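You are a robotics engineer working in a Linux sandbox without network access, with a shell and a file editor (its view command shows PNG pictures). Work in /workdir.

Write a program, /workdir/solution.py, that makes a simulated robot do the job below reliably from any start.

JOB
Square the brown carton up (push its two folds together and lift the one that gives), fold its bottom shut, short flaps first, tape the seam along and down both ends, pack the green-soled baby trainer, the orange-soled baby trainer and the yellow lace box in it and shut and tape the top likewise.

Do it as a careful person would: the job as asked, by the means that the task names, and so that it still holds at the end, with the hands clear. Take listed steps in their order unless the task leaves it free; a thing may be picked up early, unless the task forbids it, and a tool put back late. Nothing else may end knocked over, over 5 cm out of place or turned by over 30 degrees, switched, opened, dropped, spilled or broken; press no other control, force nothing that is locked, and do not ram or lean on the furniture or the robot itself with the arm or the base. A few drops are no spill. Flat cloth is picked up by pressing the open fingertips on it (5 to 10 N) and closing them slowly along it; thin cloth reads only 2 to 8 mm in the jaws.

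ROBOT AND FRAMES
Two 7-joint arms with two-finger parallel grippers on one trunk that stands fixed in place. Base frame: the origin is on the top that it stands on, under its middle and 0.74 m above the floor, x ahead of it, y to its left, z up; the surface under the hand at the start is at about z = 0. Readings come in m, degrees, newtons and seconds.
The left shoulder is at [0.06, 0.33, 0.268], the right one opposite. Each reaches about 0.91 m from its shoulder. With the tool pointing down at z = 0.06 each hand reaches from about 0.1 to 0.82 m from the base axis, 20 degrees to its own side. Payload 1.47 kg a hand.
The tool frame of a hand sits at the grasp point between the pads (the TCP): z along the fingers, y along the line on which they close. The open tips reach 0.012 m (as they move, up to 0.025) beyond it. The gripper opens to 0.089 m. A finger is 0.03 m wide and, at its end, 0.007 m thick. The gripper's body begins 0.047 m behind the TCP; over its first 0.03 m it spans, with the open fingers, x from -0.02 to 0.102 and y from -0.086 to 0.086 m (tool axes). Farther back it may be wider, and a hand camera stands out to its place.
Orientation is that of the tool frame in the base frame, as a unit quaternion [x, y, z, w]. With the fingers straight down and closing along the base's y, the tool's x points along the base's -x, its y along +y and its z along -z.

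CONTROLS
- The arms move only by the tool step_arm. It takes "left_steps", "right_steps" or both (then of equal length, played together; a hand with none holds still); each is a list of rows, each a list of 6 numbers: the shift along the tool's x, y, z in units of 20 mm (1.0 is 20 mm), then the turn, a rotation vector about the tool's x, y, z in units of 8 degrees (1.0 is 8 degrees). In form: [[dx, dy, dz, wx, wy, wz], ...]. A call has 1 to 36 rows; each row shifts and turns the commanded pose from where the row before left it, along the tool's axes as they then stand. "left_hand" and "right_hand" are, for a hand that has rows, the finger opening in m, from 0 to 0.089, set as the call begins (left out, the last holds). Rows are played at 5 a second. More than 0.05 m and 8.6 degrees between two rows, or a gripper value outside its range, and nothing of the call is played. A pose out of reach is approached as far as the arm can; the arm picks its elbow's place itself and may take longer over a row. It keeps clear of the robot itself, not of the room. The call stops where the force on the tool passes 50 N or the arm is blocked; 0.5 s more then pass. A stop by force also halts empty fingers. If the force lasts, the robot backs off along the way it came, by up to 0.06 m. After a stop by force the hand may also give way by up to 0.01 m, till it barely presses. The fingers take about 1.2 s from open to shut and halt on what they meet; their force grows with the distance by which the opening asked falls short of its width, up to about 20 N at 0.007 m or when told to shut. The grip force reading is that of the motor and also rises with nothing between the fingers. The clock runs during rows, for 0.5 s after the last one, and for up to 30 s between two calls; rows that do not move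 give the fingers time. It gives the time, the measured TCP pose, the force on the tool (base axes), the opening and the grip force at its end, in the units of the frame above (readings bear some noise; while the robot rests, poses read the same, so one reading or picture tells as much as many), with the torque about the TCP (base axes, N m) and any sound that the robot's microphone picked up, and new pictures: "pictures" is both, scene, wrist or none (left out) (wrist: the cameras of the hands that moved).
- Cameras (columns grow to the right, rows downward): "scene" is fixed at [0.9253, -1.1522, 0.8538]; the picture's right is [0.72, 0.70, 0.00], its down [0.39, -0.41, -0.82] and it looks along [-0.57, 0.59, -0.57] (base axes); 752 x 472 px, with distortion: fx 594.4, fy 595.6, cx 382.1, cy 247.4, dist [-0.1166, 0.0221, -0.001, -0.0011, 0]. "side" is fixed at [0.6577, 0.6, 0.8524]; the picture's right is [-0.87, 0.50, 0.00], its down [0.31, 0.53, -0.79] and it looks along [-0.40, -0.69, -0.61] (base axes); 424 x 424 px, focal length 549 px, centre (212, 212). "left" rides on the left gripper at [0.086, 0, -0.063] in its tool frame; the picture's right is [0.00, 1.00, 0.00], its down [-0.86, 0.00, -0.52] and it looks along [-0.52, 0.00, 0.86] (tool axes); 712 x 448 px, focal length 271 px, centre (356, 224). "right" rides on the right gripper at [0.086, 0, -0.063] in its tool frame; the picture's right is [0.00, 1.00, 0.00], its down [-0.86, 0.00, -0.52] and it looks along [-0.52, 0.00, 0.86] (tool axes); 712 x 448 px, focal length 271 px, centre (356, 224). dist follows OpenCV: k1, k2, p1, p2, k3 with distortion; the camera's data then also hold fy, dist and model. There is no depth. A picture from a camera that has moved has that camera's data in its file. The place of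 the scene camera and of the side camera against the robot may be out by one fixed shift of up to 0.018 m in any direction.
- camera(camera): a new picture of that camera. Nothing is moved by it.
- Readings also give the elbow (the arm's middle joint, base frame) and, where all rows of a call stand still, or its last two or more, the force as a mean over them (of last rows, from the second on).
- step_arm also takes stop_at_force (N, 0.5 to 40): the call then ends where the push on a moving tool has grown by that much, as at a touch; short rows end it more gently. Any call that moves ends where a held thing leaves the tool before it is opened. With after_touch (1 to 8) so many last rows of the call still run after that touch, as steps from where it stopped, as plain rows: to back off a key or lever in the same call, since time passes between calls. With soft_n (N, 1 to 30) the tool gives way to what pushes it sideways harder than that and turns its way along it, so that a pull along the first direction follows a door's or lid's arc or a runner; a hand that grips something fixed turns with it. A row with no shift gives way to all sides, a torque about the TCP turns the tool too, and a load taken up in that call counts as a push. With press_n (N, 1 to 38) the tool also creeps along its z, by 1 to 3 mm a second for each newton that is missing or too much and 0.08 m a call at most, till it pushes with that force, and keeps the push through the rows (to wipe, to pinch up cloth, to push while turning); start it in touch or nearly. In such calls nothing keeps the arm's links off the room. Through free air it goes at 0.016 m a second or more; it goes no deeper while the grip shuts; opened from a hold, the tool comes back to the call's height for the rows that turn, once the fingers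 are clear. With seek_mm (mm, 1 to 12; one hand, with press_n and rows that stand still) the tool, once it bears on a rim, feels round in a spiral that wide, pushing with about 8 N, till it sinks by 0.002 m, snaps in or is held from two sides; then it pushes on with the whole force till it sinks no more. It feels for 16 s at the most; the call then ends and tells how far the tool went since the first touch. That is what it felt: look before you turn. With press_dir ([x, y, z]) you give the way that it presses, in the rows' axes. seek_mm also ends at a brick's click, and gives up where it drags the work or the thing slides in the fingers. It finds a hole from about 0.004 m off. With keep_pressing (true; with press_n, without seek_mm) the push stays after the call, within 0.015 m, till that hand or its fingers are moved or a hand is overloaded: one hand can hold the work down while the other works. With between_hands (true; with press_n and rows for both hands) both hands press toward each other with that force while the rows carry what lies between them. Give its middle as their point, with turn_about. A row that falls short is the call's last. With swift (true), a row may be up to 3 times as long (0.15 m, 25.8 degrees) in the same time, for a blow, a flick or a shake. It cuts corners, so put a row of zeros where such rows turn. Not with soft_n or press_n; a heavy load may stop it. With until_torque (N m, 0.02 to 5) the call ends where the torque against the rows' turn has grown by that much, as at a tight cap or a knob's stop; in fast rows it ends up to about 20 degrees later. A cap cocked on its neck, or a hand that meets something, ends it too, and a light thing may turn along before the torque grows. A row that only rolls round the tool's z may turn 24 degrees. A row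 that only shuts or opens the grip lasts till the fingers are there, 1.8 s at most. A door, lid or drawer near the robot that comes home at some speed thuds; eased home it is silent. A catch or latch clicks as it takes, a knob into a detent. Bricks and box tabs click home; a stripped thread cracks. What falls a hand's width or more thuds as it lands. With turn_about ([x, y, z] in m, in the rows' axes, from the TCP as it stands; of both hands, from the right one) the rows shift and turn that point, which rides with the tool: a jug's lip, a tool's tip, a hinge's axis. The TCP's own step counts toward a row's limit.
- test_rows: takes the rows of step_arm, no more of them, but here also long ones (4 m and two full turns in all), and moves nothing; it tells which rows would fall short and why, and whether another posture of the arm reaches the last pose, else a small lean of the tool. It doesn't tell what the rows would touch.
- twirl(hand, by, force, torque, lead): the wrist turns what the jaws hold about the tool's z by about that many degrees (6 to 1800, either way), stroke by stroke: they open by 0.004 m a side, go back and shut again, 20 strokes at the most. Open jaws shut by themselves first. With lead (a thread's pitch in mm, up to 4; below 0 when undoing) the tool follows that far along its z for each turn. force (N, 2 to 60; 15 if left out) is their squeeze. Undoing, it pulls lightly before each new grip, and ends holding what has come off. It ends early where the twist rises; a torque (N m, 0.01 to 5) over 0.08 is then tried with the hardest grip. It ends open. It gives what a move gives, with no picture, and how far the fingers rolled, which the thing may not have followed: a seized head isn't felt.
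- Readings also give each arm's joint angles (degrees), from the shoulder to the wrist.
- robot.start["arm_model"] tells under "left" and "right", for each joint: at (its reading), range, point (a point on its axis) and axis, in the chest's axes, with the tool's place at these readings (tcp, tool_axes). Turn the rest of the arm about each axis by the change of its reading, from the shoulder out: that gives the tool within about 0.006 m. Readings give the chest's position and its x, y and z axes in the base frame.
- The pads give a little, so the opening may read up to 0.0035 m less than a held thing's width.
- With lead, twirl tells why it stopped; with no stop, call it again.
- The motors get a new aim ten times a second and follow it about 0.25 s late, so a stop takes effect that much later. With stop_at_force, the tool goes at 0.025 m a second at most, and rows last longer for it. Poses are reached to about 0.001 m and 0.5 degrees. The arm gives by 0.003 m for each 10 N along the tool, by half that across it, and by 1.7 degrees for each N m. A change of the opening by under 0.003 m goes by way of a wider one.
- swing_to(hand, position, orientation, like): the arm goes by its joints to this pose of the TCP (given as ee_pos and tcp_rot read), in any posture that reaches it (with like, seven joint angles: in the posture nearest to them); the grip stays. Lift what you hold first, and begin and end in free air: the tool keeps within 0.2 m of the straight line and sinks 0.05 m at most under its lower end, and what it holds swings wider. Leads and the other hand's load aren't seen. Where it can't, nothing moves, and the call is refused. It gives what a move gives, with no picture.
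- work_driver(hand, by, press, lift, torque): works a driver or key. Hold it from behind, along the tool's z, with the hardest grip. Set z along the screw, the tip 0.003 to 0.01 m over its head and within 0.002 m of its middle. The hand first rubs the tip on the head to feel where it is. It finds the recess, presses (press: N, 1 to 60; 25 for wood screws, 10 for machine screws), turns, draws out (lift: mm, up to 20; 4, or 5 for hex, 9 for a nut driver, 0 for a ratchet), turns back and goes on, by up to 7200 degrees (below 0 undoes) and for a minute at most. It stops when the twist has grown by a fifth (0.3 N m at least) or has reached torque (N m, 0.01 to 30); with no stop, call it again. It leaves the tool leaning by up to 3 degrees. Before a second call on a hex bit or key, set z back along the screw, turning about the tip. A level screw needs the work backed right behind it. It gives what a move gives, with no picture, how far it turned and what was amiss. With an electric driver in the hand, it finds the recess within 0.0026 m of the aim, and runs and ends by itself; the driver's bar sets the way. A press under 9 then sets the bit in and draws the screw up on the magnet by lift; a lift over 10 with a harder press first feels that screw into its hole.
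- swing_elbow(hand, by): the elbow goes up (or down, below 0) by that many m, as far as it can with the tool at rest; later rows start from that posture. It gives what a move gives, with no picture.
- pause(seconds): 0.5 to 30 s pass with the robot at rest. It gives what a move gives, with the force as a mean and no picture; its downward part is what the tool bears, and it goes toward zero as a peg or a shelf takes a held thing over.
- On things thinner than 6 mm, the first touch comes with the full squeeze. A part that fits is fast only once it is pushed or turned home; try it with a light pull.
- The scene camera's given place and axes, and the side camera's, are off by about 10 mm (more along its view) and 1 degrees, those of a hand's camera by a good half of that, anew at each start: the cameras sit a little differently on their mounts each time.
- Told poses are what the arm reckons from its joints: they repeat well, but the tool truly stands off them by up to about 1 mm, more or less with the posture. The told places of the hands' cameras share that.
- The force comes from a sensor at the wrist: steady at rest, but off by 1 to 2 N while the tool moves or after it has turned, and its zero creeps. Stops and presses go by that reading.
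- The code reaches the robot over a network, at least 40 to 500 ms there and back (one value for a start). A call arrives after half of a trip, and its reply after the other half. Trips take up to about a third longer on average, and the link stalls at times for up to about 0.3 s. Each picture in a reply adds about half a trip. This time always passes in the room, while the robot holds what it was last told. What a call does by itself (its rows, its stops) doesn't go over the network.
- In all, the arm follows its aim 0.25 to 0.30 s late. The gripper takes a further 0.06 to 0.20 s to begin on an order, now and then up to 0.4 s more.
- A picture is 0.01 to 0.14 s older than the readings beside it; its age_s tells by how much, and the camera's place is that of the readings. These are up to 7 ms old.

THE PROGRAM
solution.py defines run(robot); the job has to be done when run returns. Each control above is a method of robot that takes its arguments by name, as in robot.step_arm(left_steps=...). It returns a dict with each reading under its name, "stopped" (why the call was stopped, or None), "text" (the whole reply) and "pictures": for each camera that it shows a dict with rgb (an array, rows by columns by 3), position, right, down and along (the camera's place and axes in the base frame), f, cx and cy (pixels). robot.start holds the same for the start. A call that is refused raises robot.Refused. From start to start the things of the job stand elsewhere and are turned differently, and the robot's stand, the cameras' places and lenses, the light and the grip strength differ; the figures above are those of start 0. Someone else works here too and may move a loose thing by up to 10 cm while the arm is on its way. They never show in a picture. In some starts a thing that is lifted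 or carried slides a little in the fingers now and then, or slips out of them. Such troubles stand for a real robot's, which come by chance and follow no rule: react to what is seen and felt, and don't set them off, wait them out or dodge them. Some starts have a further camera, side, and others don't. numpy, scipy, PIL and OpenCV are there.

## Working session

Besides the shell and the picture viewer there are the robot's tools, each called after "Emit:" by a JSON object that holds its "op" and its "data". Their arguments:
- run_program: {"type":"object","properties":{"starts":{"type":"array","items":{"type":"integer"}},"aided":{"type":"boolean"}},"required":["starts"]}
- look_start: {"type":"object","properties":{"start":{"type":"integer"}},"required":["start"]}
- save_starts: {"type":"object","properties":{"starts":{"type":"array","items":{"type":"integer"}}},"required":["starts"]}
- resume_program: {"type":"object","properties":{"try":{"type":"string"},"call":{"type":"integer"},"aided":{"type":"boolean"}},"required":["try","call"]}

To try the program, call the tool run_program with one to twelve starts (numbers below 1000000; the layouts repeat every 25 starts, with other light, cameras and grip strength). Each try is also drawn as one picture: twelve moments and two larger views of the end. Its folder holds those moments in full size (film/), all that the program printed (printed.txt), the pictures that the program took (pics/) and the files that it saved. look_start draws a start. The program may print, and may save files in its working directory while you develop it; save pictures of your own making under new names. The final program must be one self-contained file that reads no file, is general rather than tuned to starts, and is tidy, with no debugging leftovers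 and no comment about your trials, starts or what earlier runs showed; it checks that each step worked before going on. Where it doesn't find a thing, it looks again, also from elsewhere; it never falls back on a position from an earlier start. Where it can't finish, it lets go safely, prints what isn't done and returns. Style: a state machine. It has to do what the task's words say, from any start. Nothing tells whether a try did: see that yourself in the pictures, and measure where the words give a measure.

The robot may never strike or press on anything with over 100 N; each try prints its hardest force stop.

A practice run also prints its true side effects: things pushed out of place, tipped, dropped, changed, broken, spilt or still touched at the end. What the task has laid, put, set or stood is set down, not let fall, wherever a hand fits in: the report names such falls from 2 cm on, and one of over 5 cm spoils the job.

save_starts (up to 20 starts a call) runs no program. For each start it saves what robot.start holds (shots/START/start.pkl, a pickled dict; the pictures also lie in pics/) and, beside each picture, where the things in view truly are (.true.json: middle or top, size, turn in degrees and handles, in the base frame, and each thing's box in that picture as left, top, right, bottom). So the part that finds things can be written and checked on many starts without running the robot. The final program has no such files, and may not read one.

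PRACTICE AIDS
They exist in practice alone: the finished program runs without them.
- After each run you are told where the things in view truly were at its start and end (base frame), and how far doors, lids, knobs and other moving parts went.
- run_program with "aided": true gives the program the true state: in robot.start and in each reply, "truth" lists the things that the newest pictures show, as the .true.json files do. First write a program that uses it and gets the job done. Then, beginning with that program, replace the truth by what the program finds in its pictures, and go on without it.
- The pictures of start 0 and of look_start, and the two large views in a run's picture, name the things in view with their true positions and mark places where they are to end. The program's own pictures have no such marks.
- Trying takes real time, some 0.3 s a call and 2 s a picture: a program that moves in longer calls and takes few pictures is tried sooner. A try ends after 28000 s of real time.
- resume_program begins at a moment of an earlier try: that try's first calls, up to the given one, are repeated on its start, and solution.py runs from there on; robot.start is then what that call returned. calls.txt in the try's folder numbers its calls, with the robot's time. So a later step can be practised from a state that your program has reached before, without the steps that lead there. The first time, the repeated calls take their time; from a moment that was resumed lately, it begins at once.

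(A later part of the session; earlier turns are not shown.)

Emit:
{"op": "run_program", "data": {"starts": [1,3,6,7,9,10,16,22], "aided": true}}

```text
start 1: the program ran to its end; ended at 513 s after 295 calls; force stops 0; side effects: none; picture: runs/069_start1/film.png
truly, at the start (base frame, m): brown carton middle [0.126, -0.095, 0.002], turned -90.0 degrees; green-soled baby trainer middle [0.217, 0.288, 0.029], turned 122.0 degrees; brown carton inside top [0.086, -0.095, 0.079], turned -90.0 degrees; orange-soled baby trainer middle [0.227, 0.104, 0.029], turned 63.0 degrees; yellow lace box middle [0.1, 0.083, 0.013], turned -81.0 degrees; leaflet middle [0.485, -0.17, 0.133], turned -90.0 degrees; notebook middle [0.501, 0.295, 0.007], turned -10.0 degrees; brown carton left top flap middle [0.206, -0.06, 0.008], turned to 0.0 degrees (shut 90.0, open 0.0); brown carton front top flap middle [0.21, -0.095, 0.002], turned to 0.0 degrees (shut 90.0, open 0.0); brown carton back top flap middle [0.21, -0.245, 0.011], turned to 0.0 degrees (shut 90.0, open 0.0); brown carton left wall middle [0.126, -0.06, 0.008], turned to 2.0 degrees (shut 90.0, open 0.0); brown carton back wall middle [0.126, -0.245, 0.011], turned to 178.0 degrees (shut 90.0, open 0.0)
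truly, at the end (base frame, m): brown carton middle [0.126, -0.095, 0.006], turned -90.0 degrees; green-soled baby trainer middle [0.31, 0.369, 0.029], turned 91.0 degrees; brown carton inside top [0.086, -0.097, 0.082], turned -90.0 degrees; orange-soled baby trainer middle [0.381, 0.172, 0.029], turned -105.0 degrees; yellow lace box middle [0.287, 0.176, 0.023], turned 114.0 degrees; red tape gun middle [0.174, -0.369, 0.036], turned -111.0 degrees; notebook middle [0.501, 0.295, 0.007], turned -10.0 degrees; pen pot middle [0.501, -0.635, 0.049], turned -90.0 degrees
truly, parts that move: brown carton left top flap turns from 90 (shut) to 0 (open) degrees: 0 at the start, 0 to 0 on the way, 0 at the end; brown carton front top flap turns from 90 (shut) to 0 (open) degrees: 0 at the start, 0 to 0.1 on the way, 0.1 at the end; brown carton back top flap turns from 90 (shut) to 0 (open) degrees: 0 at the start, 0 to 0.4 on the way, 0.4 at the end; brown carton left wall turns from 90 (shut) to 0 (open) degrees: 2 at the start, 2 to 2 on the way, 2 at the end; brown carton back wall turns from 90 (shut) to 0 (open) degrees: 178 at the start, 178 to 178 on the way, 178 at the end; brown carton left bottom flap turns from 90 (shut) to 0 (open) degrees: 0 at the start, 0 to 0 on the way, 0 at the end; brown carton front bottom flap turns from 90 (shut) to 0 (open) degrees: 0 at the start, 0 to 0 on the way, -0 at the end; brown carton back bottom flap turns from 90 (shut) to 0 (open) degrees: 0 at the start, 0 to 0 on the way, 0 at the end
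put_gun_back: no hand gets at the tape gun
put_gun_back: no hand gets at the tape gun
put_gun_back: no hand gets at the tape gun
Not done: square the carton up, shut and tape its bottom, pack the lace box, pack the orange-soled trainer, pack the green-soled trainer, shut and tape its top

start 3: the program ran to its end; ended at 330 s after 196 calls; force stops 0; side effects: none; picture: runs/069_start3/film.png
truly, at the start (base frame, m): green-soled baby trainer middle [0.179, 0.233, 0.029], turned -94.0 degrees; brown carton inside top [0.086, -0.095, 0.079], turned -90.0 degrees; orange-soled baby trainer middle [0.146, 0.099, 0.029], turned -170.0 degrees; yellow lace box middle [0.022, 0.17, 0.013], turned 8.0 degrees; leaflet middle [0.485, -0.17, 0.133], turned -90.0 degrees; notebook middle [0.501, 0.295, 0.007], turned -10.0 degrees; brown carton front top flap middle [0.21, -0.095, 0.002], turned to 0.0 degrees (shut 90.0, open 0.0); brown carton left top flap middle [0.206, -0.06, 0.008], turned to 0.0 degrees (shut 90.0, open 0.0); brown carton back top flap middle [0.21, -0.245, 0.011], turned to 0.0 degrees (shut 90.0, open 0.0); brown carton right top flap middle [0.206, -0.28, 0.004], turned to -0.0 degrees (shut 90.0, open 0.0)
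truly, at the end (base frame, m): green-soled baby trainer middle [0.315, 0.37, 0.029], turned 105.0 degrees; brown carton inside top [0.086, -0.095, 0.079], turned -90.0 degrees; orange-soled baby trainer middle [0.322, 0.291, 0.029], turned -76.0 degrees; yellow lace box middle [0.341, 0.21, 0.013], turned -180.0 degrees; red tape gun middle [0.278, -0.542, 0.049], turned -89.0 degrees; pen pot middle [0.501, -0.635, 0.049], turned -90.0 degrees; notebook middle [0.501, 0.295, 0.007], turned -10.0 degrees; brown carton right top flap middle [0.206, -0.28, 0.004], turned to -0.0 degrees (shut 90.0, open 0.0); brown carton right wall middle [0.126, -0.28, 0.004], turned to 2.0 degrees (shut 90.0, open 0.0); brown carton back top flap middle [0.21, -0.245, 0.011], turned to 0.0 degrees (shut 90.0, open 0.0)
truly, parts that move: brown carton front top flap turns from 90 (shut) to 0 (open) degrees: 0 at the start, 0 to 0 on the way, 0 at the end; brown carton left top flap turns from 90 (shut) to 0 (open) degrees: 0 at the start, 0 to 0 on the way, 0 at the end; brown carton back top flap turns from 90 (shut) to 0 (open) degrees: 0 at the start, 0 to 0 on the way, 0 at the end; brown carton right top flap turns from 90 (shut) to 0 (open) degrees: -0 at the start, -0 to -0 on the way, -0 at the end; brown carton right wall turns from 90 (shut) to 0 (open) degrees: 2 at the start, 2 to 2 on the way, 2 at the end; brown carton back wall turns from 90 (shut) to 0 (open) degrees: 178 at the start, 178 to 178 on the way, 178 at the end; brown carton back bottom flap turns from 90 (shut) to 0 (open) degrees: 0 at the start, 0 to 0 on the way, 0 at the end; brown carton left wall turns from 90 (shut) to 0 (open) degrees: 2 at the start, 2 to 2 on the way, 2 at the end
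put_upright: a move of the right hand was cut short
put_upright: a move of the right hand was cut short
put_upright: a move of the right hand was cut short
Not done: square the carton up, shut and tape its bottom, pack the lace box, pack the orange-soled trainer, pack the green-soled trainer, shut and tape its top

start 6: the program ran to its end; ended at 726 s after 398 calls; force stops 0; side effects: none; picture: runs/069_start6/film.png
truly, at the start (base frame, m): green-soled baby trainer middle [0.171, 0.301, 0.029], turned 4.0 degrees; brown carton inside top [0.107, -0.088, 0.079], turned -72.0 degrees; orange-soled baby trainer middle [0.182, 0.148, 0.029], turned -120.0 degrees; yellow lace box middle [0.037, 0.223, 0.013], turned -134.0 degrees; leaflet middle [0.419, -0.164, 0.133], turned -81.0 degrees; notebook middle [0.501, 0.295, 0.007], turned -10.0 degrees; brown carton front top flap middle [0.225, -0.051, 0.002], turned to 0.0 degrees (shut 90.0, open 0.0); brown carton left top flap middle [0.21, -0.019, 0.008], turned to 0.0 degrees (shut 90.0, open 0.0); brown carton back top flap middle [0.27, -0.194, 0.011], turned to 0.0 degrees (shut 90.0, open 0.0); brown carton right top flap middle [0.277, -0.229, 0.004], turned to -0.0 degrees (shut 90.0, open 0.0)
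truly, at the end (base frame, m): brown carton middle [0.143, -0.069, 0.002], turned -72.0 degrees; green-soled baby trainer middle [0.33, 0.319, 0.029], turned 91.0 degrees; brown carton inside top [0.106, -0.081, 0.079], turned -72.0 degrees; orange-soled baby trainer middle [0.327, 0.072, 0.019], turned 104.0 degrees; yellow lace box middle [0.21, 0.371, 0.013], turned 30.0 degrees; brown carton left top flap middle [0.208, -0.011, 0.009], turned to 0.3 degrees (shut 90.0, open 0.0); brown carton front top flap middle [0.223, -0.043, 0.002], turned to 0.0 degrees (shut 90.0, open 0.0); brown carton left wall middle [0.132, -0.035, 0.009], turned to 2.0 degrees (shut 90.0, open 0.0); leaflet middle [0.428, -0.166, 0.133], turned -81.0 degrees; notebook middle [0.501, 0.295, 0.007], turned -10.0 degrees; brown carton back top flap middle [0.269, -0.185, 0.01], turned to 0.3 degrees (shut 90.0, open 0.0); brown carton left bottom flap middle [0.056, -0.06, 0.009], turned to 0.4 degrees (shut 90.0, open 0.0); brown carton front bottom flap middle [0.063, -0.095, 0.002], turned to -0.1 degrees (shut 90.0, open 0.0); brown carton right top flap middle [0.276, -0.22, 0.004], turned to 0.1 degrees (shut 90.0, open 0.0); brown carton back wall middle [0.19, -0.211, 0.011], turned to 178.0 degrees (shut 90.0, open 0.0); brown carton right wall middle [0.2, -0.245, 0.004], turned to 2.0 degrees (shut 90.0, open 0.0)
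truly, parts that move: brown carton front top flap turns from 90 (shut) to 0 (open) degrees: 0 at the start, 0 to 0 on the way, 0 at the end; brown carton left top flap turns from 90 (shut) to 0 (open) degrees: 0 at the start, 0 to 0.3 on the way, 0.3 at the end; brown carton back top flap turns from 90 (shut) to 0 (open) degrees: 0 at the start, 0 to 0.3 on the way, 0.3 at the end; brown carton right top flap turns from 90 (shut) to 0 (open) degrees: -0 at the start, -0 to 0.1 on the way, 0.1 at the end; brown carton right wall turns from 90 (shut) to 0 (open) degrees: 2 at the start, 2 to 2 on the way, 2 at the end; brown carton back wall turns from 90 (shut) to 0 (open) degrees: 178 at the start, 178 to 178 on the way, 178 at the end; brown carton right bottom flap turns from 90 (shut) to 0 (open) degrees: -0 at the start, -0 to 0.2 on the way, 0.2 at the end; brown carton back bottom flap turns from 90 (shut) to 0 (open) degrees: 0 at the start, 0 to 0.1 on the way, 0.1 at the end
survey: the tape gun is nowhere to be seen
survey: the tape gun is nowhere to be seen
survey: the tape gun is nowhere to be seen
Not done: square the carton up, shut and tape its bottom, pack the lace box, pack the orange-soled trainer, pack the green-soled trainer, shut and tape its top
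put_upright: the orange-soled trainer is not where it was
put_upright: the orange-soled trainer is not where it was
put_upright: the orange-soled trainer is not where it was
Not done: square the carton up, shut and tape its bottom, pack the lace box, pack the orange-soled trainer, pack the green-soled trainer, shut and tape its top

start 7: the program ran to its end; ended at 685 s after 347 calls; force stops 0; side effects: none; picture: runs/069_start7/film.png
truly, at the start (base frame, m): brown carton middle [0.226, -0.113, 0.002], turned -100.0 degrees; green-soled baby trainer middle [0.21, 0.31, 0.029], turned -106.0 degrees; brown carton inside top [0.187, -0.106, 0.079], turned -100.0 degrees; orange-soled baby trainer middle [0.248, 0.116, 0.029], turned 115.0 degrees; yellow lace box middle [0.065, 0.165, 0.013], turned 0.0 degrees; leaflet middle [0.49, -0.222, 0.133], turned -91.0 degrees; notebook middle [0.501, 0.295, 0.007], turned -10.0 degrees; brown carton back top flap middle [0.282, -0.275, 0.011], turned to 0.0 degrees (shut 90.0, open 0.0); brown carton back wall middle [0.199, -0.26, 0.011], turned to 178.0 degrees (shut 90.0, open 0.0); brown carton front top flap middle [0.309, -0.128, 0.002], turned to 0.0 degrees (shut 90.0, open 0.0); brown carton left top flap middle [0.311, -0.093, 0.008], turned to 0.0 degrees (shut 90.0, open 0.0); pen pot middle [0.501, -0.635, 0.049], turned -90.0 degrees; red tape gun middle [0.164, -0.539, 0.029], turned 29.0 degrees; brown carton left wall middle [0.232, -0.078, 0.008], turned to 2.0 degrees (shut 90.0, open 0.0); brown carton back bottom flap middle [0.117, -0.245, 0.011], turned to 0.0 degrees (shut 90.0, open 0.0); brown carton left bottom flap middle [0.154, -0.064, 0.008], turned to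 0.0 degrees (shut 90.0, open 0.0)
truly, at the end (base frame, m): green-soled baby trainer middle [0.278, 0.401, 0.029], turned 88.0 degrees; brown carton inside top [0.182, -0.096, 0.079], turned -101.0 degrees; orange-soled baby trainer middle [0.208, 0.294, 0.029], turned -130.0 degrees; yellow lace box middle [0.331, 0.194, 0.013], turned 176.0 degrees; notebook middle [0.501, 0.295, 0.007], turned -10.0 degrees; leaflet middle [0.49, -0.222, 0.133], turned -91.0 degrees; brown carton back top flap middle [0.274, -0.267, 0.011], turned to 0.5 degrees (shut 90.0, open 0.0); brown carton back wall middle [0.192, -0.251, 0.011], turned to 178.0 degrees (shut 90.0, open 0.0); red tape gun middle [0.163, -0.539, 0.029], turned 28.0 degrees; brown carton back bottom flap middle [0.109, -0.235, 0.011], turned to 0.0 degrees (shut 90.0, open 0.0); brown carton front top flap middle [0.303, -0.12, 0.002], turned to 0.0 degrees (shut 90.0, open 0.0); brown carton left top flap middle [0.306, -0.085, 0.008], turned to 0.0 degrees (shut 90.0, open 0.0); brown carton left wall middle [0.228, -0.07, 0.008], turned to 2.0 degrees (shut 90.0, open 0.0)
truly, parts that move: brown carton back top flap turns from 90 (shut) to 0 (open) degrees: 0 at the start, 0 to 0.5 on the way, 0.5 at the end; brown carton back wall turns from 90 (shut) to 0 (open) degrees: 178 at the start, 178 to 178 on the way, 178 at the end; brown carton front top flap turns from 90 (shut) to 0 (open) degrees: 0 at the start, 0 to 0 on the way, 0 at the end; brown carton left top flap turns from 90 (shut) to 0 (open) degrees: 0 at the start, 0 to 0 on the way, 0 at the end; brown carton left wall turns from 90 (shut) to 0 (open) degrees: 2 at the start, 2 to 2 on the way, 2 at the end; brown carton back bottom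 flap turns from 90 (shut) to 0 (open) degrees: 0 at the start, 0 to 0 on the way, 0 at the end; brown carton left bottom flap turns from 90 (shut) to 0 (open) degrees: 0 at the start, 0 to 0 on the way, 0 at the end; brown carton front bottom flap turns from 90 (shut) to 0 (open) degrees: 0 at the start, 0 to 0 on the way, 0 at the end

start 9: the program ran to its end; ended at 421 s after 221 calls; force stops 0; side effects: none; picture: runs/069_start9/film.png
truly, at the start (base frame, m): brown carton middle [0.239, -0.058, 0.002], turned -88.0 degrees; green-soled baby trainer middle [0.224, 0.294, 0.029], turned -66.0 degrees; brown carton inside top [0.199, -0.059, 0.079], turned -88.0 degrees; orange-soled baby trainer middle [0.247, 0.154, 0.029], turned 67.0 degrees; yellow lace box middle [0.06, 0.138, 0.013], turned -124.0 degrees; leaflet middle [0.474, -0.144, 0.133], turned -93.0 degrees; notebook middle [0.501, 0.295, 0.007], turned -10.0 degrees; brown carton back top flap middle [0.327, -0.206, 0.011], turned to 0.0 degrees (shut 90.0, open 0.0); brown carton front top flap middle [0.322, -0.056, 0.002], turned to 0.0 degrees (shut 90.0, open 0.0); brown carton left top flap middle [0.318, -0.021, 0.008], turned to 0.0 degrees (shut 90.0, open 0.0); brown carton right top flap middle [0.324, -0.241, 0.004], turned to -0.0 degrees (shut 90.0, open 0.0); brown carton back wall middle [0.243, -0.208, 0.011], turned to 178.0 degrees (shut 90.0, open 0.0); brown carton left wall middle [0.238, -0.023, 0.008], turned to 2.0 degrees (shut 90.0, open 0.0); brown carton right wall middle [0.244, -0.243, 0.004], turned to 2.0 degrees (shut 90.0, open 0.0); brown carton back bottom flap middle [0.159, -0.21, 0.011], turned to 0.0 degrees (shut 90.0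, open 0.0); brown carton front bottom flap middle [0.155, -0.061, 0.002], turned to 0.0 degrees (shut 90.0, open 0.0)
truly, at the end (base frame, m): brown carton middle [0.239, -0.058, 0.002], turned -88.0 degrees; green-soled baby trainer middle [0.314, 0.369, 0.029], turned 107.0 degrees; brown carton inside top [0.199, -0.059, 0.079], turned -88.0 degrees; orange-soled baby trainer middle [0.313, 0.282, 0.029], turned -75.0 degrees; yellow lace box middle [0.33, 0.2, 0.013], turned 0.0 degrees; red tape gun middle [0.387, -0.489, 0.049], turned -121.0 degrees; pen pot middle [0.501, -0.635, 0.049], turned -90.0 degrees; notebook middle [0.501, 0.295, 0.007], turned -10.0 degrees; brown carton right top flap middle [0.324, -0.241, 0.004], turned to -0.0 degrees (shut 90.0, open 0.0); brown carton right wall middle [0.244, -0.243, 0.004], turned to 2.0 degrees (shut 90.0, open 0.0); brown carton back top flap middle [0.327, -0.206, 0.011], turned to 0.0 degrees (shut 90.0, open 0.0); leaflet middle [0.474, -0.144, 0.133], turned -93.0 degrees; brown carton back wall middle [0.243, -0.208, 0.011], turned to 178.0 degrees (shut 90.0, open 0.0); brown carton right bottom flap middle [0.164, -0.245, 0.004], turned to -0.0 degrees (shut 90.0, open 0.0)
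truly, parts that move: brown carton back top flap turns from 90 (shut) to 0 (open) degrees: 0 at the start, 0 to 0 on the way, 0 at the end; brown carton front top flap turns from 90 (shut) to 0 (open) degrees: 0 at the start, 0 to 0 on the way, 0 at the end; brown carton left top flap turns from 90 (shut) to 0 (open) degrees: 0 at the start, 0 to 0 on the way, 0 at the end; brown carton right top flap turns from 90 (shut) to 0 (open) degrees: -0 at the start, -0 to -0 on the way, -0 at the end; brown carton back wall turns from 90 (shut) to 0 (open) degrees: 178 at the start, 178 to 178 on the way, 178 at the end; brown carton left wall turns from 90 (shut) to 0 (open) degrees: 2 at the start, 2 to 2 on the way, 2 at the end; brown carton right wall turns from 90 (shut) to 0 (open) degrees: 2 at the start, 2 to 2 on the way, 2 at the end; brown carton back bottom flap turns from 90 (shut) to 0 (open) degrees: 0 at the start, 0 to 0 on the way, 0 at the end
clear_bench: the orange-soled trainer is not where it was
put_upright: the tape gun is not where it was
put_upright: the tape gun is not where it was
put_upright: the tape gun is not where it was
Not done: square the carton up, shut and tape its bottom, pack the lace box, pack the orange-soled trainer, pack the green-soled trainer, shut and tape its top

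start 10: the program ran to its end; ended at 559 s after 333 calls; force stops 0; side effects: none; picture: runs/069_start10/film.png
truly, at the start (base frame, m): brown carton middle [0.126, -0.095, 0.002], turned -90.0 degrees; green-soled baby trainer middle [0.217, 0.262, 0.029], turned 62.0 degrees; brown carton inside top [0.086, -0.095, 0.079], turned -90.0 degrees; orange-soled baby trainer middle [0.234, 0.115, 0.029], turned 87.0 degrees; yellow lace box middle [0.059, 0.221, 0.013], turned -113.0 degrees; leaflet middle [0.485, -0.17, 0.133], turned -90.0 degrees; brown carton front top flap middle [0.21, -0.095, 0.002], turned to 0.0 degrees (shut 90.0, open 0.0); brown carton left top flap middle [0.206, -0.06, 0.008], turned to 0.0 degrees (shut 90.0, open 0.0); brown carton back top flap middle [0.21, -0.245, 0.011], turned to 0.0 degrees (shut 90.0, open 0.0); notebook middle [0.501, 0.295, 0.007], turned -10.0 degrees; brown carton left wall middle [0.126, -0.06, 0.008], turned to 2.0 degrees (shut 90.0, open 0.0); brown carton back wall middle [0.126, -0.245, 0.011], turned to 178.0 degrees (shut 90.0, open 0.0)
truly, at the end (base frame, m): brown carton middle [0.126, -0.095, 0.002], turned -90.0 degrees; green-soled baby trainer middle [0.309, 0.369, 0.029], turned 90.0 degrees; brown carton inside top [0.086, -0.095, 0.079], turned -90.0 degrees; orange-soled baby trainer middle [0.324, 0.046, 0.019], turned -88.0 degrees; yellow lace box middle [0.059, 0.221, 0.013], turned -113.0 degrees; brown carton left top flap middle [0.206, -0.06, 0.008], turned to 0.0 degrees (shut 90.0, open 0.0); brown carton front top flap middle [0.21, -0.095, 0.002], turned to 0.0 degrees (shut 90.0, open 0.0); leaflet middle [0.485, -0.17, 0.133], turned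 -90.0 degrees; brown carton left wall middle [0.126, -0.06, 0.008], turned to 2.0 degrees (shut 90.0, open 0.0); brown carton back top flap middle [0.21, -0.245, 0.011], turned to 0.0 degrees (shut 90.0, open 0.0); brown carton left bottom flap middle [0.046, -0.06, 0.008], turned to 0.0 degrees (shut 90.0, open 0.0); brown carton front bottom flap middle [0.042, -0.095, 0.002], turned to 0.0 degrees (shut 90.0, open 0.0); notebook middle [0.501, 0.295, 0.007], turned -10.0 degrees; brown carton back wall middle [0.126, -0.245, 0.011], turned to 178.0 degrees (shut 90.0, open 0.0); red tape gun middle [0.159, -0.526, 0.029], turned 10.0 degrees; brown carton back bottom flap middle [0.042, -0.245, 0.011], turned to 0.0 degrees (shut 90.0, open 0.0)
truly, parts that move: brown carton front top flap turns from 90 (shut) to 0 (open) degrees: 0 at the start, 0 to 0 on the way, 0 at the end; brown carton left top flap turns from 90 (shut) to 0 (open) degrees: 0 at the start, 0 to 0 on the way, 0 at the end; brown carton back top flap turns from 90 (shut) to 0 (open) degrees: 0 at the start, 0 to 0 on the way, 0 at the end; brown carton left wall turns from 90 (shut) to 0 (open) degrees: 2 at the start, 2 to 2 on the way, 2 at the end; brown carton back wall turns from 90 (shut) to 0 (open) degrees: 178 at the start, 178 to 178 on the way, 178 at the end; brown carton back bottom flap turns from 90 (shut) to 0 (open) degrees: 0 at the start, 0 to 0 on the way, 0 at the end; brown carton left bottom flap turns from 90 (shut) to 0 (open) degrees: 0 at the start, 0 to 0 on the way, 0 at the end; brown carton front bottom flap turns from 90 (shut) to 0 (open) degrees: 0 at the start, 0 to 0 on the way, 0 at the end
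clear_bench: the green-soled trainer is not where it was
clear_bench: the green-soled trainer is not where it was
clear_bench: the orange-soled trainer is not where it was
Not done: square the carton up, shut and tape its bottom, pack the lace box, pack the orange-soled trainer, pack the green-soled trainer, shut and tape its top
put_upright: the tape gun is not where it was
put_upright: the orange-soled trainer is not where it was
put_upright: the orange-soled trainer is not where it was
put_upright: the orange-soled trainer is not where it was
Not done: square the carton up, shut and tape its bottom, pack the lace box, pack the orange-soled trainer, pack the green-soled trainer, shut and tape its top

start 16: the program ran to its end; ended at 518 s after 239 calls; force stops 0; side effects: none; picture: runs/069_start16/film.png
truly, at the start (base frame, m): brown carton middle [0.126, -0.095, 0.002], turned -90.0 degrees; green-soled baby trainer middle [0.206, 0.308, 0.029], turned 2.0 degrees; brown carton inside top [0.086, -0.095, 0.079], turned -90.0 degrees; orange-soled baby trainer middle [0.206, 0.11, 0.029], turned -86.0 degrees; yellow lace box middle [-0.001, 0.17, 0.013], turned 175.0 degrees; notebook middle [0.501, 0.295, 0.007], turned -10.0 degrees; leaflet middle [0.485, -0.17, 0.133], turned -90.0 degrees; brown carton left top flap middle [0.206, -0.06, 0.008], turned to 0.0 degrees (shut 90.0, open 0.0); brown carton front top flap middle [0.21, -0.095, 0.002], turned to 0.0 degrees (shut 90.0, open 0.0); brown carton back top flap middle [0.21, -0.245, 0.011], turned to 0.0 degrees (shut 90.0, open 0.0); brown carton left wall middle [0.126, -0.06, 0.008], turned to 2.0 degrees (shut 90.0, open 0.0); brown carton back wall middle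 [0.126, -0.245, 0.011], turned to 178.0 degrees (shut 90.0, open 0.0)
truly, at the end (base frame, m): green-soled baby trainer middle [0.342, 0.369, 0.029], turned 90.0 degrees; brown carton inside top [0.086, -0.095, 0.079], turned -90.0 degrees; orange-soled baby trainer middle [0.309, 0.291, 0.029], turned -90.0 degrees; yellow lace box middle [0.32, 0.21, 0.013], turned 180.0 degrees; red tape gun middle [0.162, -0.667, 0.027], turned 164.0 degrees; pen pot middle [0.501, -0.635, 0.049], turned -90.0 degrees; notebook middle [0.501, 0.295, 0.007], turned -10.0 degrees
truly, parts that move: brown carton left top flap turns from 90 (shut) to 0 (open) degrees: 0 at the start, 0 to 0 on the way, 0 at the end; brown carton front top flap turns from 90 (shut) to 0 (open) degrees: 0 at the start, 0 to 0 on the way, 0 at the end; brown carton back top flap turns from 90 (shut) to 0 (open) degrees: 0 at the start, 0 to 0 on the way, 0 at the end; brown carton left wall turns from 90 (shut) to 0 (open) degrees: 2 at the start, 2 to 2 on the way, 2 at the end; brown carton back wall turns from 90 (shut) to 0 (open) degrees: 178 at the start, 178 to 178 on the way, 178 at the end; brown carton back bottom flap turns from 90 (shut) to 0 (open) degrees: 0 at the start, 0 to 0 on the way, 0 at the end; brown carton left bottom flap turns from 90 (shut) to 0 (open) degrees: 0 at the start, 0 to 0 on the way, 0 at the end; brown carton front bottom flap turns from 90 (shut) to 0 (open) degrees: 0 at the start, 0 to 0 on the way, 0 at the end
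put_upright: a move of the right hand was cut short
put_upright: the tape gun is not where it was
put_upright: the tape gun is not where it was
Not done: square the carton up, shut and tape its bottom, pack the lace box, pack the orange-soled trainer, pack the green-soled trainer, shut and tape its top

start 22: the program ran to its end; ended at 565 s after 293 calls; force stops 0; side effects: none; picture: runs/069_start22/film.png
truly, at the start (base frame, m): brown carton middle [0.15, -0.134, 0.002], turned -94.0 degrees; green-soled baby trainer middle [0.168, 0.215, 0.029], turned -85.0 degrees; brown carton inside top [0.11, -0.131, 0.079], turned -94.0 degrees; orange-soled baby trainer middle [0.161, 0.111, 0.029], turned -85.0 degrees; yellow lace box middle [-0.003, 0.214, 0.013], turned -99.0 degrees; leaflet middle [0.499, -0.09, 0.133], turned -87.0 degrees; notebook middle [0.501, 0.295, 0.007], turned -10.0 degrees; brown carton left top flap middle [0.232, -0.104, 0.008], turned to 0.0 degrees (shut 90.0, open 0.0); brown carton front top flap middle [0.233, -0.14, 0.002], turned to 0.0 degrees (shut 90.0, open 0.0); brown carton back top flap middle [0.223, -0.289, 0.011], turned to 0.0 degrees (shut 90.0, open 0.0); brown carton left wall middle [0.152, -0.099, 0.008], turned to 2.0 degrees (shut 90.0, open 0.0); brown carton back wall middle [0.139, -0.283, 0.011], turned to 178.0 degrees (shut 90.0, open 0.0); brown carton left bottom flap middle [0.072, -0.093, 0.008], turned to 0.0 degrees (shut 90.0, open 0.0); brown carton front bottom flap middle [0.066, -0.128, 0.002], turned to 0.0 degrees (shut 90.0, open 0.0)
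truly, at the end (base frame, m): brown carton middle [0.15, -0.133, 0.002], turned -94.0 degrees; green-soled baby trainer middle [0.31, 0.368, 0.029], turned 105.0 degrees; brown carton inside top [0.111, -0.13, 0.079], turned -94.0 degrees; orange-soled baby trainer middle [0.308, 0.281, 0.029], turned -75.0 degrees; yellow lace box middle [0.341, 0.2, 0.013], turned 0.0 degrees; red tape gun middle [0.278, -0.549, 0.049], turned 176.0 degrees; pen pot middle [0.501, -0.635, 0.049], turned -90.0 degrees; brown carton right top flap middle [0.217, -0.323, 0.004], turned to -0.3 degrees (shut 90.0, open 0.0); notebook middle [0.501, 0.295, 0.007], turned -10.0 degrees; brown carton back top flap middle [0.223, -0.289, 0.011], turned to 0.7 degrees (shut 90.0, open 0.0); brown carton right wall middle [0.137, -0.318, 0.004], turned to 2.0 degrees (shut 90.0, open 0.0); brown carton back wall middle [0.139, -0.282, 0.011], turned to 178.0 degrees (shut 90.0, open 0.0)
truly, parts that move: brown carton left top flap turns from 90 (shut) to 0 (open) degrees: 0 at the start, -0.4 to 0 on the way, -0.4 at the end; brown carton front top flap turns from 90 (shut) to 0 (open) degrees: 0 at the start, 0 to 0.4 on the way, 0.4 at the end; brown carton back top flap turns from 90 (shut) to 0 (open) degrees: 0 at the start, 0 to 0.7 on the way, 0.7 at the end; brown carton left wall turns from 90 (shut) to 0 (open) degrees: 2 at the start, 2 to 2 on the way, 2 at the end; brown carton back wall turns from 90 (shut) to 0 (open) degrees: 178 at the start, 178 to 178 on the way, 178 at the end; brown carton left bottom flap turns from 90 (shut) to 0 (open) degrees: 0 at the start, 0 to 0.2 on the way, 0.2 at the end; brown carton front bottom flap turns from 90 (shut) to 0 (open)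 degrees: 0 at the start, 0 to 0.1 on the way, 0.1 at the end; brown carton back bottom flap turns from 90 (shut) to 0 (open) degrees: 0 at the start, 0 to 0 on the way, 0 at the end
clear_bench: the green-soled trainer is not where it was
put_upright: the tape gun is not where it was
put_upright: the tape gun is not where it was
put_upright: the tape gun is not where it was
Not done: square the carton up, shut and tape its bottom, pack the lace box, pack the orange-soled trainer, pack the green-soled trainer, shut and tape its top
```

```bash
cd /workdir; for s in 1 3 6 7 9 10 16 22; do echo "#### $s"; sed -n '/#### drop/,$p' runs/069_start$s/log.txt | grep -E 'EXC|####|SEE|touch|thud' | sed "s/EXC \[.*\] /EXC /; s/  */ /g" | cut -c1-110 | awk '!s[$0]++' | head -12; done; cat tmp/B.txt | cut -c1-400
```

```text
#### 1
#### drop tape gun
 SEE tape g 169,-374 -110 n1 q0.80 e 7,-3,1 
EXC no hand gets at the tape gun
 SEE tape g 169,-374 -110 n1 q0.82 e 6,-2,1 
 SEE tape g 169,-374 -110 n1 q0.81 e 7,-3,1 
#### drop orange-soled trainer
 181 st l 330,168,160 F 0,0,-1 w89 | heard: thud
 SEE tape g 168,-374 -110 n1 q0.71 e 7,-3,1 
 SEE orange 302,179 -138 n1 q0.55 e 4,1,18 
 SEE fallen orange 109 q0.68 305,180 30 ('305,181,20', 114.0, 106)
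 SEE orange 308,182 29 n1 q0.52 e -3,1,-175 
 218 st l 328,116,47 F -0,0,-1 w58 | touch
#### 3
#### drop tape gun
 SEE tape g NO n0 q0.00 e 0,0,0 
 SEE fallen tape g -90 q0.77 278,-542 -89 ('278,-542,49', -89.0, 90)
 SEE tape g 278,-543 -89 n1 q0.77 e 1,-0,0 
 138 st r 279,-580,101 F 1,0,2 w79 | touch
EXC a move of the right hand was cut short
 165 st r 276,-580,101 F -1,0,1 w79 | touch
 SEE fallen tape g -90 q0.79 278,-542 -89 ('278,-542,49', -89.0, 90)
 SEE tape g 278,-543 -88 n1 q0.74 e 1,-0,1 
 192 st r 279,-580,101 F 0,0,2 w79 | touch
#### 6
#### drop tape gun
 SEE tape g NO n0 q0.00 e 0,0,0 
 SEE fallen tape g None q0.00 228,-502 1 ('315,-376,29', -71.0, 180)
EXC the tape gun is nowhere to be seen
#### drop orange-soled trainer
 277 st l 315,103,159 F -0,0,-0 w89 | heard: thud
 SEE orange NO n1 q0.38 e 0,0,0 
 SEE fallen orange -109 q0.63 325,73 14 ('327,72,19', 104.0, 110)
 SEE fallen tape g 180 q0.54 320,-374 -71 ('315,-376,29', -71.0, 180)
 SEE orange NO n1 q0.43 e 0,0,0 
EXC the orange-soled trainer is not where it was
 SEE fallen tape g None q0.00 320,-374 -71 ('315,-376,29', -71.0, 180)
#### 7
#### drop tape gun
 SEE tape g NO n0 q0.00 e 0,0,0 
 SEE fallen tape g 180 q0.58 333,-533 99 ('337,-535,27', 100.0, 176)
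 SEE tape g 332,-535 100 n1 q0.56 e 1,5,0 
 143 st r 234,-582,88 F -0,0,-4 w54 | touch
 SEE fallen tape g -90 q0.73 309,-624 142 ('308,-625,49', 142.0, 90)
 215 st r 133,-575,35 F 0,-0,-3 w22 | touch
#### drop orange-soled trainer
 SEE orange 309,142 -17 n1 q0.63 e 2,-2,-3 
 276 st r 201,299,52 F -0,0,0 w39 | touch
 333 st r 132,-575,35 F 0,0,-3 w22 | touch
#### drop green-soled trainer
#### 9
#### drop tape gun
 SEE tape g NO n0 q0.00 e 0,0,0 
 SEE fallen tape g -90 q0.64 388,-488 -120 ('387,-489,49', -121.0, 90)
EXC the tape gun is not where it was
 SEE fallen tape g -90 q0.69 388,-489 -120 ('387,-489,49', -121.0, 90)
 SEE fallen tape g -90 q0.69 388,-489 -121 ('387,-489,49', -121.0, 90)
#### 10
#### drop tape gun
 SEE tape g NO n0 q0.00 e 0,0,0 
 SEE fallen tape g -90 q0.80 281,-587 -89 ('280,-587,49', -89.0, 90)
 SEE tape g NO n1 q0.44 e 0,0,0 
EXC the tape gun is not where it was
 SEE fallen tape g -90 q0.82 281,-587 -89 ('280,-587,49', -89.0, 90)
 SEE tape g 281,-587 -89 n1 q0.75 e 0,1,0 
 226 st r 117,-551,37 F 0,0,-4 w22 | touch
#### drop orange-soled trainer
 SEE orange 333,55 -0 n3 q0.49 e 9,8,-2 
 SEE fallen orange -109 q0.73 324,49 -179 ('324,46,19', -88.0, 110)
 SEE orange 324,48 -178 n1 q0.59 e -0,2,180 
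#### 16
#### drop tape gun
 SEE tape g NO n0 q0.00 e 0,0,0 
 SEE fallen tape g 180 q0.63 397,-602 -105 ('391,-600,27', -107.0, 176)
 SEE tape g 396,-604 -107 n1 q0.65 e 3,6,0 
 SEE fallen tape g 180 q0.45 160,-672 166 ('162,-667,27', 165.0, 176)
 SEE tape g 158,-675 165 n1 q0.53 e 2,9,0 
 188 st r 200,-698,70 F 0,1,2 w80 | touch
EXC a move of the right hand was cut short
 SEE fallen tape g 180 q0.56 160,-673 165 ('162,-667,27', 164.0, 176)
 SEE tape g NO n1 q0.15 e 0,0,0 
EXC the tape gun is not where it was
 SEE fallen tape g 180 q0.54 160,-673 165 ('162,-667,27', 164.0, 176)
#### 22
#### drop tape gun
 142 st r 301,-522,370 F 5,2,1 w89 | heard: thud
 SEE tape g NO n0 q0.00 e 0,0,0 
 SEE fallen tape g 180 q0.72 425,-411 -41 ('420,-414,27', -41.0, 176)
 SEE tape g 426,-412 -41 n1 q0.59 e 3,5,0 
 180 st r 235,-581,98 F 0,-0,-4 w52 | touch
 SEE tape g NO n1 q0.38 e 0,0,0 
 SEE fallen tape g 180 q0.54 252,-592 -176 ('253,-586,27', -176.0, 176)
 SEE tape g 251,-592 -176 n1 q0.61 e 2,6,-0 
 SEE fallen tape g -90 q0.69 280,-549 177 ('278,-549,49', 176.0, 90)
EXC the tape gun is not where it was
 SEE fallen tape g -90 q0.74 280,-550 176 ('278,-549,49', 176.0, 90)
# 0 oRp-30    route l none 5s -5,-44,0,132,0,92,-5 > 135,-12,-115,43,12,124,0 143,92,51,30,422,492 0
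EXC clear_bench the left arm has no free way [('clear_bench', 266), ('set_aside', 392), ('lay_down', 424), ('ready_alone', 409), ('rest', 404)]
FAIL 14s 14 # 17 oRp45    plan grasp 5.3 mut 401 | r -46,-34,4,167,-26,85,150 o/r 65,23 lim 11
    route l none 3s -5,-44,0,132,0,92,-5 > 135,-12,-115,43,12,124,0 143,92,51,30,401,475 0
EXC clear_bench the left arm has no free way [('clear_bench', 266), ('set_aside', 392), ('lay_down', 424), ('ready_alone', 409), ('rest', 404)]
FAIL 17s 14 
```

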